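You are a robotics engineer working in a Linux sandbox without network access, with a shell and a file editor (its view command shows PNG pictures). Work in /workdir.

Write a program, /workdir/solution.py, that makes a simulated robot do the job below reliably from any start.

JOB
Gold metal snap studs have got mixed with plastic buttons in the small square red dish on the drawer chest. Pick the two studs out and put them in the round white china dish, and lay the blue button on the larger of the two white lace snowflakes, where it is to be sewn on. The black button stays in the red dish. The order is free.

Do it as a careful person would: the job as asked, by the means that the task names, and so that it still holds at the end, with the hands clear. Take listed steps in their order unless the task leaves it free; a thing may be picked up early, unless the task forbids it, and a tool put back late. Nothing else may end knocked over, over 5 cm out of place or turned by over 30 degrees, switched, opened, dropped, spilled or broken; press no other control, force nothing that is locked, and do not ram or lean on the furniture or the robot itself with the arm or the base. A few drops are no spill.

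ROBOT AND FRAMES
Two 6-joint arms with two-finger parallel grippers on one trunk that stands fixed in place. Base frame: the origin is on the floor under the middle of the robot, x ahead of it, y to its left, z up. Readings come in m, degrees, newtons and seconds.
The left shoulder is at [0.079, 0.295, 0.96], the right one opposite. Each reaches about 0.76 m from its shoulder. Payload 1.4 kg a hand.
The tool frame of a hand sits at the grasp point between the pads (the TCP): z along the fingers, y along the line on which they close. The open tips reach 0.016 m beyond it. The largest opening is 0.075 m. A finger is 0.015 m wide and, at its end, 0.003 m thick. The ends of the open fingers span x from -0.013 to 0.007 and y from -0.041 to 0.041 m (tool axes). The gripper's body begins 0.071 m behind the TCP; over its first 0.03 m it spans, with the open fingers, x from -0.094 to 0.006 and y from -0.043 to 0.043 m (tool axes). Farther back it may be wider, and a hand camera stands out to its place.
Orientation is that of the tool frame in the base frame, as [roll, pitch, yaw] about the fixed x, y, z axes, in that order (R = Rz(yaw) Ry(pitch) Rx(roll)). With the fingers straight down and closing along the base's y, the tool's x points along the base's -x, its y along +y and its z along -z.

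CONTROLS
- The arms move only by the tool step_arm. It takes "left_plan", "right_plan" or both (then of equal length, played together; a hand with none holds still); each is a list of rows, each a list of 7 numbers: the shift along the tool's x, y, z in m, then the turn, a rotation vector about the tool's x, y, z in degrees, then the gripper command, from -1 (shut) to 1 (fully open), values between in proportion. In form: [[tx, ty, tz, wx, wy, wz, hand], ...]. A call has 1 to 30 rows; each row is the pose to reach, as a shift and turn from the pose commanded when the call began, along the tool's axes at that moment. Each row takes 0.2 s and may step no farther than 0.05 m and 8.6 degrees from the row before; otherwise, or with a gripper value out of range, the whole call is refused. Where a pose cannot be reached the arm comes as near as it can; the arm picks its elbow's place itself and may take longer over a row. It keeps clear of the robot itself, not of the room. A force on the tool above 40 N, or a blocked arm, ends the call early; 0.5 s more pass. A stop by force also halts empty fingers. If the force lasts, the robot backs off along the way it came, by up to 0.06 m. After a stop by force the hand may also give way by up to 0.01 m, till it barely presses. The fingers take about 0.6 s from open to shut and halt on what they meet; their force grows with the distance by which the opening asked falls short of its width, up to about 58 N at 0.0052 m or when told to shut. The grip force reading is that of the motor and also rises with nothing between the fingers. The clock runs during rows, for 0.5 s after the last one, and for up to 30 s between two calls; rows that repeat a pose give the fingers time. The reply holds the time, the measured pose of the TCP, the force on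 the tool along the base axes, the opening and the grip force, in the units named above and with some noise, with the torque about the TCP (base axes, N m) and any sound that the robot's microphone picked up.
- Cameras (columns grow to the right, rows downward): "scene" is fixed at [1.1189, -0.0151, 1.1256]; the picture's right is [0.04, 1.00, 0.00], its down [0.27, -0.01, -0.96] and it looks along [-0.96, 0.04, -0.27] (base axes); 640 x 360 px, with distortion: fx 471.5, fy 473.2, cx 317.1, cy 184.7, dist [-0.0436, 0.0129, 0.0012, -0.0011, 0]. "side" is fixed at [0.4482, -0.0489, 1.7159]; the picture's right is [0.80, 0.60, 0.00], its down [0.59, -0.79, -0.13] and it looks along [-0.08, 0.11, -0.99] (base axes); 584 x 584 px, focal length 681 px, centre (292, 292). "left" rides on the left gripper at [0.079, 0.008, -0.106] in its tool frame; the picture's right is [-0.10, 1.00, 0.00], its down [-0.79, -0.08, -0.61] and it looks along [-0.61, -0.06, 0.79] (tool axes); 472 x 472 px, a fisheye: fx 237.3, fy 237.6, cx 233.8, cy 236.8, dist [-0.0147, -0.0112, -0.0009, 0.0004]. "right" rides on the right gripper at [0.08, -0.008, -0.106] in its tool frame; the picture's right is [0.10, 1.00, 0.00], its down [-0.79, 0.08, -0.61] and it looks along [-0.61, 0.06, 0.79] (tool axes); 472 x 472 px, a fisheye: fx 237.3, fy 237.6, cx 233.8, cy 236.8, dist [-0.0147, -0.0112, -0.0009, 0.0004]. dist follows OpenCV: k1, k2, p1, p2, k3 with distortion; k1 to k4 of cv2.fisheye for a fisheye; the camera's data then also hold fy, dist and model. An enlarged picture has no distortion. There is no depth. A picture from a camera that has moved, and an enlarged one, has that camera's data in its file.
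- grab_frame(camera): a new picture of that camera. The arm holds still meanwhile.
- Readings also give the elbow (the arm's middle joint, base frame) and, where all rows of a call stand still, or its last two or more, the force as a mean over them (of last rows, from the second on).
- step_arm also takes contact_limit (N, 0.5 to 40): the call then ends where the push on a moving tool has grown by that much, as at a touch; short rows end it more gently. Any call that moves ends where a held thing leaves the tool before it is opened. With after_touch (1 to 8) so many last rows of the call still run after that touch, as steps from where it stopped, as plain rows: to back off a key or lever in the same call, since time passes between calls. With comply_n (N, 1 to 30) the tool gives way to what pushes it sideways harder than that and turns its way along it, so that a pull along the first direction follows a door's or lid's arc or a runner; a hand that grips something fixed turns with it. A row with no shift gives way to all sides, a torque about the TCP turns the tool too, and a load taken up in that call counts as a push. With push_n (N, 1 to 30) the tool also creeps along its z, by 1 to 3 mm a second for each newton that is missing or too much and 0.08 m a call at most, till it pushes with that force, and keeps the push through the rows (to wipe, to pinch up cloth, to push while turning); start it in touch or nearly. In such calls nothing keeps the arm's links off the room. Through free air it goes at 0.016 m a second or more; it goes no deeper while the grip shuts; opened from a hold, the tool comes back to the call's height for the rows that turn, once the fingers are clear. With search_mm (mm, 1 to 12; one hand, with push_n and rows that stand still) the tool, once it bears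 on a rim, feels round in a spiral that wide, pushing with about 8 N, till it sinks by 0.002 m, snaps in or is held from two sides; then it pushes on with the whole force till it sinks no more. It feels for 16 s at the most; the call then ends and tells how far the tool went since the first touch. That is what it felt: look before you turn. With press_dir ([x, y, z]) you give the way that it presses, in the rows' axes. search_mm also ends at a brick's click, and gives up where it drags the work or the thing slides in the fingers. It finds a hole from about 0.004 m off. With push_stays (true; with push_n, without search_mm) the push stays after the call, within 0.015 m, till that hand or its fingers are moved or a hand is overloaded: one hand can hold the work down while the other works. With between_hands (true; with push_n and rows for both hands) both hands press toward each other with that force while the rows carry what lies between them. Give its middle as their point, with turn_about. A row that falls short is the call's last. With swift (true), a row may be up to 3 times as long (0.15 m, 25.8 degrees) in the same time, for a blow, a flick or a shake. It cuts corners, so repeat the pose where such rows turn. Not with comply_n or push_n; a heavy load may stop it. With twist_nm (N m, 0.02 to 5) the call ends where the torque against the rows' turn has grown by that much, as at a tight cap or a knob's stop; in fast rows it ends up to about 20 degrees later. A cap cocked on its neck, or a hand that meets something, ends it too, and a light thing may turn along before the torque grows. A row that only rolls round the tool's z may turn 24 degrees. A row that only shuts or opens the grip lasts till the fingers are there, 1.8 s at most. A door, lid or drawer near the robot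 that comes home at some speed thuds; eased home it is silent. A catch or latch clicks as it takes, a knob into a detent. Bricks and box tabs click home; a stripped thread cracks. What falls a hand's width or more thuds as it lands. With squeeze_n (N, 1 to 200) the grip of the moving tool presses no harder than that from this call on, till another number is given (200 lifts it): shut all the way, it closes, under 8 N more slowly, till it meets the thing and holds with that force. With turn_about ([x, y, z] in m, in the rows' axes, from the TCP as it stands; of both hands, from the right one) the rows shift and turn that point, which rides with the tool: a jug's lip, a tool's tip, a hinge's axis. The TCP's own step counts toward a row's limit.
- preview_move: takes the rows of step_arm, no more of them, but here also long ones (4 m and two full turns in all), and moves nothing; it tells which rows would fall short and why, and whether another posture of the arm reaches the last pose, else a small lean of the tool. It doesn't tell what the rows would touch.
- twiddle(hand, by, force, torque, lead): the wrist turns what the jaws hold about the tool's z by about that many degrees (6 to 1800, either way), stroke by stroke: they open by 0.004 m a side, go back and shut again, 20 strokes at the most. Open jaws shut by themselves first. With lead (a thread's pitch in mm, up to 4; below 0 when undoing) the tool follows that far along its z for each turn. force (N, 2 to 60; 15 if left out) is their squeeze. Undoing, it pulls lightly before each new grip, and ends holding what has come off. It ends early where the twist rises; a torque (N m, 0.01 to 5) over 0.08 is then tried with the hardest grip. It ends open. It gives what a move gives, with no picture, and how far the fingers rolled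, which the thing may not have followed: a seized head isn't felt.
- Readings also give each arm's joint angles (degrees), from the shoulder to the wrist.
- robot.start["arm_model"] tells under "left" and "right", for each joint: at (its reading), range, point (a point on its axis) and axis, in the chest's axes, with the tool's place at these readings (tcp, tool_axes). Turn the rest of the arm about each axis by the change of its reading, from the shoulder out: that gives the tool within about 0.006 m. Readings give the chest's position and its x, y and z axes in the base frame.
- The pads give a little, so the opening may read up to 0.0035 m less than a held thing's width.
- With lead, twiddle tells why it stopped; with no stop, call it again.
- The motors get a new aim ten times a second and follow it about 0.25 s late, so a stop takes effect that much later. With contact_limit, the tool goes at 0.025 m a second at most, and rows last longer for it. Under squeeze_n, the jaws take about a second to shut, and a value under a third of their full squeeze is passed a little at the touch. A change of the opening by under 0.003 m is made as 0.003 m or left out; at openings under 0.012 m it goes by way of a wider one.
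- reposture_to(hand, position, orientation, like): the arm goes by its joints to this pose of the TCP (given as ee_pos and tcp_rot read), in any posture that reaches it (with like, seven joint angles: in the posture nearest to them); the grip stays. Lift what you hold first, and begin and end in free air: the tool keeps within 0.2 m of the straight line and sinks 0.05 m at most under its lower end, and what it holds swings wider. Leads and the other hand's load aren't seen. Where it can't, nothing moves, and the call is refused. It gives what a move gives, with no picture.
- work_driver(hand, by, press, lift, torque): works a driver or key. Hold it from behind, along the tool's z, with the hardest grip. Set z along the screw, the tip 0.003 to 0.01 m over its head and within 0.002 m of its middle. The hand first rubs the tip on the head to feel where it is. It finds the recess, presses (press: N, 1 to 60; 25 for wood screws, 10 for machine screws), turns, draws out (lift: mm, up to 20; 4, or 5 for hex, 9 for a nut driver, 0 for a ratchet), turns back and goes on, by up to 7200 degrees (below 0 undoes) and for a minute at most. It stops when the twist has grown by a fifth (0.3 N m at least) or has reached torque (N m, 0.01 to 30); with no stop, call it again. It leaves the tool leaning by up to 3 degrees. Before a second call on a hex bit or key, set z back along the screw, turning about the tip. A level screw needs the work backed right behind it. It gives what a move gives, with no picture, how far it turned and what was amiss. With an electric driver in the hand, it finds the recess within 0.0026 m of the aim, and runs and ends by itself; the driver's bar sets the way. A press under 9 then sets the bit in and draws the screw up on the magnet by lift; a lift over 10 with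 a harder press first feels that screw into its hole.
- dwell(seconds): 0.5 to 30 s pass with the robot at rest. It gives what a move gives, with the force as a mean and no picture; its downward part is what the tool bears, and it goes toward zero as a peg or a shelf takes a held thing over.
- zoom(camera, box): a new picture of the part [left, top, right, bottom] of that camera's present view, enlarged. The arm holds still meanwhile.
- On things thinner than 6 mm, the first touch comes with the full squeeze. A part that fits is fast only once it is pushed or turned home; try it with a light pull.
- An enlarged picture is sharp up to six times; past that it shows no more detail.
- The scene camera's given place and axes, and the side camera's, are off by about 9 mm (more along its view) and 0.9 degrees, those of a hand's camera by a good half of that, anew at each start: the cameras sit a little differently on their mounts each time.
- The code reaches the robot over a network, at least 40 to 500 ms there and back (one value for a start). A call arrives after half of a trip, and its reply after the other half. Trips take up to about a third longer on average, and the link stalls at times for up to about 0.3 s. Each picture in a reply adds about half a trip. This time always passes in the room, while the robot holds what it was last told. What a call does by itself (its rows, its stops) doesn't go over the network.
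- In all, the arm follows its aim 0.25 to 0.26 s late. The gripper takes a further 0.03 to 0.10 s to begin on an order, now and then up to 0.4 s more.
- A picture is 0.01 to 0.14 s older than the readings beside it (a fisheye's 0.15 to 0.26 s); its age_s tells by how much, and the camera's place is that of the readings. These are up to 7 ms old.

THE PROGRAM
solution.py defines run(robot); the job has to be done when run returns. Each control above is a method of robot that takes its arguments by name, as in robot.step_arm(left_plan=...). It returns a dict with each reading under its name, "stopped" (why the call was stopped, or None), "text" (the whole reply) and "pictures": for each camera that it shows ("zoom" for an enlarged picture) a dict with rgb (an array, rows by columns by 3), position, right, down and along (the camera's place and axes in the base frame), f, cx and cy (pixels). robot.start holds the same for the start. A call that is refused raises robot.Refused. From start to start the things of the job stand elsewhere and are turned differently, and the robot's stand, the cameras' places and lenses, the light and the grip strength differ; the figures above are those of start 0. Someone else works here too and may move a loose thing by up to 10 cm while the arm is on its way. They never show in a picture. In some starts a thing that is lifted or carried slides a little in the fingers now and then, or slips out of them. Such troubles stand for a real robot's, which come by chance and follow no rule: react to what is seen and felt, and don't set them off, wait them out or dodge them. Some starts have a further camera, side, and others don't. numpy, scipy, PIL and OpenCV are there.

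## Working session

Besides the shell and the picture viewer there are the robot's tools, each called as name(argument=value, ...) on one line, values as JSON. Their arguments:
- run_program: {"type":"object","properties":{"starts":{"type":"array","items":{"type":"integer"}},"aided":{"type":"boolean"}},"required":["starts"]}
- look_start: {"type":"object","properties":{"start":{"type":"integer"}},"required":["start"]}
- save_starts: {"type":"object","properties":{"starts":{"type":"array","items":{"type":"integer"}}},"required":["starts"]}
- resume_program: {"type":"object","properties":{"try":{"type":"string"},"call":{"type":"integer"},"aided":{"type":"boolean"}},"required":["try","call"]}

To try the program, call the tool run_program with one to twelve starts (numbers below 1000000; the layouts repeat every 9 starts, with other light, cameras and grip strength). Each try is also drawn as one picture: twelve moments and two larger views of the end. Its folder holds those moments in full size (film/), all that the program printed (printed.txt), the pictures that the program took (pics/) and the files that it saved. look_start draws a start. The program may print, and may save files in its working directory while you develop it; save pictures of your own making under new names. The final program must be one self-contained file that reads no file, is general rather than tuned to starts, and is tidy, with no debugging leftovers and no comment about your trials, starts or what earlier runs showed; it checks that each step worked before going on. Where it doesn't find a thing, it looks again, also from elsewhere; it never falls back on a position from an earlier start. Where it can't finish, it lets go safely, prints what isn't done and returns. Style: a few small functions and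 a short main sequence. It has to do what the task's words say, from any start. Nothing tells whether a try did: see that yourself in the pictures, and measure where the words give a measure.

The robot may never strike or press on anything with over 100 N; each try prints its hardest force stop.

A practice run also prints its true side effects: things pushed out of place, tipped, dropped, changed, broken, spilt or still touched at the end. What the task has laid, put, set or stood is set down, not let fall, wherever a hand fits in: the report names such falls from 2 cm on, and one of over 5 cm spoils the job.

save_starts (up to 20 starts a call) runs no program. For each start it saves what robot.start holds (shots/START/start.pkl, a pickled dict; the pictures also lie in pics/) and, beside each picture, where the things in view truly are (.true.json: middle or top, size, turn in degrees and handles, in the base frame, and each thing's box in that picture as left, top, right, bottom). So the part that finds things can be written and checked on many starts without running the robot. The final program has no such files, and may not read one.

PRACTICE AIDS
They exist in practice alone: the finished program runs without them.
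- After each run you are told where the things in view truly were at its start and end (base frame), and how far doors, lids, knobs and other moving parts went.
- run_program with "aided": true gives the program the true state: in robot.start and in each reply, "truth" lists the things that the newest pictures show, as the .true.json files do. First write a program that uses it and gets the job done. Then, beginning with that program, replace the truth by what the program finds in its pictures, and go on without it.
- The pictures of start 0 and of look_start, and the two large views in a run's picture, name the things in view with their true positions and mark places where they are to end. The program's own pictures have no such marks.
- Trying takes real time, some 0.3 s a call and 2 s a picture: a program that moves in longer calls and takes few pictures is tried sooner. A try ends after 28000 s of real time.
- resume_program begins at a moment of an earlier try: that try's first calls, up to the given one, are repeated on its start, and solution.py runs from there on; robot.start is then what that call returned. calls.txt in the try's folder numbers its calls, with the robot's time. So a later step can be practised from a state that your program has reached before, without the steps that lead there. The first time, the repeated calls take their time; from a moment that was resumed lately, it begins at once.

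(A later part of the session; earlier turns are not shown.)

```bash
cd /workdir && sed -n 420,860p solution.py
```

```text
        features.append((i, places, codes))
    return pairs


def calibrate(hand):
    """Sweep once to measure the camera's mount, the hand's sag and the table's height; returns the views."""
    for reach in (0.43, 0.47, 0.39):
        views, fingers, tips, axes = zip(*[(view, hand.zoom([134, 110, 334, 310], hand.tip), hand.tip, hand.axes)
                                           for view in sweep(hand, reach, (8, 20, 32, 44))])
        eye = find_eye(hand, fingers)
        if eye is None:
            continue
        for view, tip, tool in zip(views, tips, axes):
            view.place = tip + tool @ eye
        pairs, wrists = shared_points(views, hand.table), tips + axes @ (WRIST - TIP)
        if pairs:
            break
    else:
        raise NotFound("the fingertips or the chest's top are not to be seen")

    def seen_at(i, points, x):  # x: table height, common sag, and a little play for each view
        tilt = Rotation.from_rotvec(spin(hand.bearing(tips[i])) @ (x[1:4] + x[4 + 3 * i:7 + 3 * i])).as_matrix()
        place, rays = wrists[i] + tilt @ (views[i].place - wrists[i]), (points - views[i].place) @ tilt.T
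        return (place + rays * (x[0] - place[2]) / rays[:, 2:])[:, :2].ravel() / (views[0].place[2] - x[0])

    def misfit(x):
        return np.concatenate([seen_at(i, a, x) - seen_at(j, b, x) for i, a, j, b in pairs] + [x[4:]]) / 0.002

    x = least_squares(misfit, np.r_[hand.table, np.zeros(3 + 3 * len(views))], loss="soft_l1", x_scale=0.01).x
    hand.eye, hand.table, hand.sag = eye, x[0], Rotation.from_rotvec(x[1:4]).as_matrix()
    for view, tip, wrist in zip(views, tips, wrists):
        view.place, view.axes = wrist + hand.error(tip) @ (view.place - wrist), hand.error(tip) @ view.axes
    return views


# ---------------------------------------------------------------- looking about

def sweep(hand, reach, turns):
    """Swing the hand inward over the chest and take a wide view at each stop."""
    for yaw in -np.sign(hand.pivot[1]) * np.array(turns):
        hand.move(at_height(hand.pivot, hand.table + 0.15) + reach * ahead(yaw), attitude(yaw, 15), MAX_GAP, rest=2)
        yield hand.zoom([126, 40, 346, 260], hand.tip)


def hover(hand, point, turn=0):
    """Look down on a point from close by, with the hand turned aside by so many degrees."""
    yaw = hand.bearing(point) + turn
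    hand.move(at_height(point, hand.table + 0.1) - 0.02 * ahead(yaw), attitude(yaw, 20), MAX_GAP, rest=2)
    return hand.look(point, 0.085)


def recognise(hand, place, view):
    """Whether a view shows a place about where it was last seen. A sure match becomes its known position."""
    last, spot = hand.known[place], place.find(view, hand.table)
    if spot.score >= 1:
        hand.known[place] = spot
    return flat(spot.centre - last.centre) < (0.03 if spot.score >= 1 else 0.015 if last.score >= 1 else 0)


def locate(hand, place, turn=0):
    """See a place from close by, searching the top anew if it isn't where it was last seen."""
    for reach in (None, 0.47, 0.38):
        if reach:
            hand.known[place] = best(place.find(view, hand.table) for view in sweep(hand, reach, range(-4, 57, 12)))
        for aside in (turn, turn - 25):
            view = hover(hand, hand.known[place].centre, aside)
            if recognise(hand, place, view):
                return view
    raise NotFound(f"the {place.name} is not to be found")


def find_loose(hand, item, goal, turn, tried):
    """An item that isn't at its goal yet, and a view of it: in the tray, along the way or round about."""
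    def loose(view, z):
        return [measure_item(view, item, spot.centre, 0.004) for spot in find_items(view, item, z)
                if flat(spot.centre - view.aim) < 0.1 and flat(spot.centre - hand.known[goal].centre) > goal.radius]

    def weighed(spot):  # likelier near the way, and less likely where grasps have already failed
        failures = sum(flat(point - spot.centre) < 0.006 for point in tried)
        return spot._replace(score=spot.score - 6 * flat(way - spot.centre).min() - 0.15 * failures)

    view = locate(hand, TRAY, turn)
    spot = best(spot for spot in loose(view, hand.table + TRAY.floor) if hand.in_tray(spot.centre))
    if spot:
        return spot.centre, view
    way, finds = np.linspace(hand.known[TRAY].centre, hand.known[goal].centre, 7), []
    for point in (*way[1::2], *(way[0] + 0.08 * ahead(yaw) for yaw in (-50, 0, 50, 110)), *tried[-1:]):
        finds += map(weighed, loose(hover(hand, point, turn), hand.table + CLOTH))
        if finds and best(finds).score > 1.2:
            break
    if finds and best(finds).score > 0.55:
        return best(finds).centre, hover(hand, best(finds).centre, turn)
    return None


# ---------------------------------------------------------------- picking and placing

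def clearance(hand, points, centre, others):
    """How far points near centre stay from the tray's wall and from other things, sideways or overhead."""
    beyond = beyond_tray(points, *hand.known[TRAY][1:])
    wall = -beyond - TRAY_WALL if hand.in_tray(centre) else beyond
    rooms = [np.maximum(flat(points - top) - radius, points[..., 2] - top[2]) for top, radius in others]
    return np.min([np.maximum(wall, points[..., 2] - hand.table - TRAY.rim), *rooms], 0)


def risk(room):
    return np.exp(-room / 0.001)


def bite_risk(item, bite, lean):
    """The bite is how far along the fingers' ends the item lies; tilted ends soon pass over a thin item."""
    lifted = np.maximum(bite * np.radians(lean + 3.5), (bite - TIP_WIDTH) * np.radians(lean - 3.5))
    return risk(bite + 0.001) + risk(TIP_WIDTH - bite) + risk(7 * (item.edge - lifted))


def fit_fingers(hand, item, centre, others, yaw, lean):
    """The safest grasp in one attitude."""
    bites, gaps = np.arange(0, TIP_WIDTH, 0.001), np.arange(0.001, 0.0051, 0.0005)
    bite, side, gap, outer, _, _ = np.ix_(bites, [1, -1], gaps, [0, 1], [0], [0])
    across = side * (item.radius + outer * (gap + TIP_THICKNESS - 0.1 * FINGER[:, 2:]))
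    points = centre - item.edge * UP - bite * ahead(yaw) + across * ahead(yaw + 90) + FINGER @ attitude(yaw, lean).T
    fingers = risk(gaps) + risk(clearance(hand, points, centre, others).min((3, 4)))
    risks = fingers.min(2).sum(1) + bite_risk(item, bites, lean)
    left, right = gaps[fingers[risks.argmin()].argmin(1)]
    offset = spin(yaw) @ [-bites[risks.argmin()], (left - right) / 2, -item.edge]
    return Grasp(risks.min(), yaw, lean, offset, 2 * item.radius + left + right)


def plan_grasp(hand, item, centre, view, turn):
    """The safest grasp that the arm reaches and the camera can watch; turn breaks ties."""
    others = [(spot.centre + 0.004 * UP, kind.radius) for kind in (STUD, BLUE, BLACK)
              for spot in find_items(view, kind, centre[2])
              if spot.score > 0.6 and hand.in_tray(spot.centre) and flat(spot.centre - centre) > 1.5 * item.radius]
    bowl = [(hand.known[BOWL].centre, BOWL_RADIUS + 0.003)] if hand.known[BOWL].score >= 1 else []
    long_axis, options = np.angle(stretch(view, item, centre)) / 2, []
    for aside in range(-110, 111, 10):
        for lean in (1.5, 4, 8, 13, 18, 24, 30):
            yaw = hand.bearing(centre) + aside
            grasp = fit_fingers(hand, item, centre, others + bowl, yaw, lean)
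            sight = centre + np.outer(np.linspace(0, 0.4, 40), attitude(yaw, lean) @ hand.eye)
            hidden = risk(clearance(hand, sight, centre, bowl).min())
            askew = 4 * np.sin(np.radians(yaw) - long_axis) ** 2 * (item is STANDING)  # it is taken by its faces
            awkward = 0.0005 * abs(aside - turn) + 0.003 * lean
            options.append(grasp._replace(risk=grasp.risk + hidden + askew + awkward))
    for grasp in sorted(options, key=lambda option: option.risk):
        if grasp.risk < risk(-0.006) and hand.reaches(centre + 0.03 * UP, attitude(grasp.yaw, grasp.lean)):
            return grasp
    return None


def lower(hand, aim, lowest):
    """Sink in steps toward the point that aim() gives, till something bears or the tips are down to lowest.

    Contact shows as ordered travel that the arm doesn't make. False if aim() loses its point.
    """
    slack, pauses = -0.02, 0  # at first the joints' friction may swallow this much
    for _ in range(40):
        target = aim()
        if target is None:
            return False
        before = hand.tip
        height = before[2] - target[2]
        miss = (target - before) * (slack < 0.002)  # steering while in touch would drag things along
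        drop = np.clip(height - 0.012, 0.003, 0.012)
        if flat(miss) > 0.003 and 0.009 < height < 0.015 and pauses < 4:
            drop, pauses = 0, pauses + 1
        hand.nudge(at_height(miss * np.clip(flat(miss) / 0.006, 0.6, 1), -drop))
        sunk = before[2] - hand.tip[2]
        slack = 0 if sunk > 0.6 * drop > 0 else slack + drop - sunk
        if hand.tip[2] < lowest or slack > (0.007 if height < 0.003 else 0.015):
            break
    return True


def rise(hand, height):
    """Lift the fingertips straight up; the first step leans outward against the arm's inward drag."""
    for outward in (0.15, 0, 0, 0):
        left = hand.table + height - hand.tip[2]
        if left > 0.003:
            hand.nudge(left * (UP + outward * ahead(hand.bearing(hand.tip))), pace=0.01)


def ease_off(hand, item):
    """Lift the fingertips as far off the cloth as the item allows, so that they don't gather it up as they shut."""
    height = hand.tip[2] + max(0.0007, item.edge - 0.004)
    for step in [0.008] + [0.002] * 15:
        if hand.tip[2] < height:
            hand.nudge(step * (UP + 0.15 * ahead(hand.bearing(hand.tip))))


def grip(hand, item, opening):
    """Shut the fingers, and open them again if what stops them can't be the item."""
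    hand.move(opening=0, rest=4, squeeze_n=SQUEEZE)
    hand.took_at = hand.tip, hand.axes
    if not item.least_gap < hand.gap < 2.1 * item.radius:
        hand.move(opening=opening, rest=2)


def pick(hand, item, centre, grasp):
    """Steer the fingers down round an item by sight, shut them and lift. Gives up if the item is gone."""
    axes, within = attitude(grasp.yaw, grasp.lean), 0.028

    def aim():
        nonlocal centre, within
        view = hand.look(centre, 0.03)
        spot = measure_item(view, item, centre, within)
        if spot.score < 1:  # it may be hidden by the fingers, or lie tilted so that it isn't round
            if hand.tip[2] < centre[2] + 0.012:
                return centre + grasp.offset
            spot = best(spot for spot in find_items(view, item, centre[2]) if flat(spot.centre - centre) < within)
        if spot is None:
            return None
        centre, within = spot.centre, 0.01
        return centre + grasp.offset

    hand.move(at_height(centre, hand.tip[2]), axes, grasp.opening, squeeze_n=200)
    hand.move(centre + grasp.offset + 0.04 * UP, hand.swing(0.04 * UP) @ axes, rest=2)
    for allowed in (0.6, 0.8, 1.2, np.inf):
        there = settled = lower(hand, aim, hand.table - 0.01)
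        if there:  # the touch tells the floor's height, and with it where the item truly lies
            centre = at_height(centre, min(hand.tip[2], hand.table + TRAY.floor + 0.005) + item.edge)
            aim()
            bite, aside, _ = (centre - hand.tip) @ spin(grasp.yaw)
            settled = bite_risk(item, bite, grasp.lean) + risk(grasp.opening / 2 - item.radius - abs(aside)) < allowed
        if settled:
            if not hand.in_tray(centre):
                ease_off(hand, item)
            grip(hand, item, grasp.opening)
        if hand.holds and hand.in_tray(centre):
            hand.table = hand.tip[2] - TRAY.floor
        rise(hand, TRAY.rim + 0.015)
        if settled or not there:
            return


def hanging(hand, item):
    """How far an item that has swivelled in the fingers may hang below them."""
    return max(0, 2 * item.radius - 0.002 - hand.gap)


def way_aside(hand, centre, view):
    """A level step away from where an item lay; in the tray it leads over bare floor, clear of the other things."""
    if hand.in_tray(centre):
        return at_height(hand.known[TRAY].centre + clear_patch(hand, view, TRAY) - centre, 0)
    return at_height(0.02 * hand.axes[:, 1], 0)


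def holds_blue(hand, aside):
    """Whether the blue button shows between the fingers, after a step aside from one left lying."""
    rise(hand, TRAY.rim + 0.013 + hanging(hand, BLUE))
    hand.nudge(aside, pace=0.02)
    image, points = hand.look(hand.tip, 0.03).from_above(hand.tip, 32, 0.0004)
    bite, across, _ = np.moveaxis((hand.tip - points) @ hand.axes, 2, 0)
    return blue(image)[(abs(bite - 0.004) < 0.005) & (abs(across) < 0.0015)].mean() > 0.2


def fetch(hand, item, centre, view, turn):
    """Plan and make the grasp of an item seen in a view."""
    if item is STUD and not shows_post(view, centre):
        item = UPTURNED
    elif item is BLUE and abs(stretch(view, item, centre)) > 0.4:
        item = STANDING
    elif not hand.in_tray(centre):
        item = item._replace(edge=0.002)  # the fingers sink into cloth, the item doesn't
    sight = view.place - centre
    centre = centre + sight * item.edge / sight[2]
    grasp = plan_grasp(hand, item, centre, view, turn)
    if grasp:
        pick(hand, item, centre, grasp)
    if hand.holds and item.colour is blue and not holds_blue(hand, way_aside(hand, centre, view)):
        put_back(hand, item)


def carry(hand, item, goal, offset):
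    """Bring the held item over its goal, following that if it was moved. Returns where the tips are to go down."""
    seen = False
    for _ in range(12):
        spot = hand.known[goal]
        yaw = hand.bearing(spot.centre)
        target = at_height(spot.centre, hand.table + goal.floor) + offset - 0.004 * ahead(yaw)
        if not hand.holds or flat(target - hand.tip) < 0.01:
            return target if hand.holds and seen else None
        part = 1 / np.ceil(flat(target - hand.tip) / 0.06)
        stop = hand.tip + part * (target - hand.tip)
        height = max(TRAY.rim + 0.013, (goal.rim + 0.011) * (flat(stop - spot.centre) < 0.1)) + hanging(hand, item)
        rise(hand, height)
        turn = Rotation.from_matrix(attitude(yaw, 10) @ hand.axes.T).as_rotvec()
        stop[2] = max(hand.table + height, hand.tip[2] - 0.005)  # a soft arm overshoots a steep descent
        hand.move(stop, Rotation.from_rotvec(part * turn).as_matrix() @ hand.axes, pace=0.02)
        seen = recognise(hand, goal, hand.look(spot.centre, 0.12))
    return None


def set_down(hand, item, target):
    lower(hand, lambda: target if hand.holds else None, target[2] + 0.003)
    hand.move(opening=2 * item.radius + 0.007, rest=2)


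def put_back(hand, item, shift=0):
    """Set the held item down as it was taken, at the same spot or so far from it."""
    tip, axes = hand.took_at
    hand.move(at_height(tip + shift, hand.tip[2]), axes, pace=0.02)
    set_down(hand, item, tip + shift)


def tip_over(hand, item):
    """Lay down a button that stands on its rim between the open fingers: one of them pushes it round its foot."""
    across, arm = hand.axes[:, 1], 1.2 * item.radius
    foot = at_height(hand.tip + hand.gap / 2 * across, min(hand.tip[2], hand.table + FLAKE.floor))
    rise(hand, foot[2] - hand.table + arm)
    for angle in np.radians([0, 35, 70, 105]):
        hand.move(foot + arm * (np.sin(angle) * across + np.cos(angle) * UP), pace=0.005)


def bring(hand, item, goal, offset):
    """Set what the hand holds down at its goal, or back where it was if the goal isn't seen."""
    target, on_rim = carry(hand, item, goal, offset), item is BLUE and hand.gap < 0.006
    if target is not None:
        set_down(hand, item, target)
        if on_rim:
            tip_over(hand, item)
    elif hand.holds:
        put_back(hand, item)
    rise(hand, BOWL.rim + 0.02)


# ---------------------------------------------------------------- the job

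def survey(hand):
    """Calibrate a hand and note where it sees the three places."""
    views = calibrate(hand)
    hand.known = {place: best(place.find(view, hand.table) for view in views) for place in (TRAY, BOWL, FLAKE)}
    locate(hand, TRAY)
    hand.table = hand.known[TRAY].centre[2] - TRAY_OUTLINE


def find_black(hand, view):
    """The black button, if it is clearly seen in the tray."""
    spots = find_items(view, BLACK, hand.table + TRAY.floor)
    return best(spot for spot in spots if spot.score >= 1 and hand.in_tray(spot.centre))


def under_black(hand, item, centre, view):
    """Whether the black button overlaps an item and is the upper one, which shows more of its rim."""
    black = find_black(hand, view)
    if black is None or flat(black.centre - centre) > BLACK.radius + item.radius / 2:
        return False
    return measure_item(view, BLACK, black.centre, 0.004).score > measure_item(view, item, centre, 0.004).score


def shift_black(hand, view):
    """Move the black button to a bare part of the tray."""
    black = find_black(hand, view)
    if black:
        fetch(hand, BLACK, black.centre, view, 0)
        if hand.holds:
            put_back(hand, BLACK, way_aside(hand, black.centre, view))
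        rise(hand, BOWL.rim + 0.02)


def deliver(hand, item, count, goal):
    """Move items to their goal till that many are seen lying there."""
    tried = []
    for turn in (0,) * count + (0, 30, -30):
        view = locate(hand, goal, turn)
        if count_on(hand, view, item, goal) >= count:
            return True
        offset = clear_patch(hand, view, goal)
        found = find_loose(hand, item, goal, turn, tried)
        if found and under_black(hand, item, *found):
            shift_black(hand, found[1])
        elif found:
            tried.append(found[0])
            fetch(hand, item, *found, turn)
            bring(hand, item, goal, offset)
    return count_on(hand, locate(hand, goal), item, goal) >= count


def park(hand):
    hand.move(hand.pivot + [0.24, 0, 0.05], attitude(0, 0), MAX_GAP)


def take_turn(hand, item, count, goal, uncover):
    """One hand works at its part of the job and gets clear again. Returns whether that part is done."""
    done = False
    try:
        if not hand.known:
            survey(hand)
        if uncover:
            shift_black(hand, locate(hand, TRAY))
        done = deliver(hand, item, count, goal)
        if done and item is BLUE and not count_on(hand, locate(hand, TRAY), BLACK, TRAY):
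            print("Not done: the black button is not to be seen in the red dish.")
    except (NotFound, hand.robot.Refused) as trouble:
        print(f"Trouble while moving the {item.name}: {trouble}.")
        if hand.holds:
            put_back(hand, item)
        rise(hand, BOWL.rim + 0.02)
    park(hand)
    return done


def run(robot):
    left, right = Hand(robot, "left"), Hand(robot, "right")
    park(left)
    parts = [(right, STUD, 2, BOWL), (left, BLUE, 1, FLAKE)]
    for uncover in (False, False, True):  # one thing may cover another, so an unfinished part comes round again
        parts = [part for part in parts if not take_turn(*part, uncover)]
    for _, item, _, goal in parts:
        print(f"Not done: a {item.name} is not to be seen at the {goal.name}.")
```

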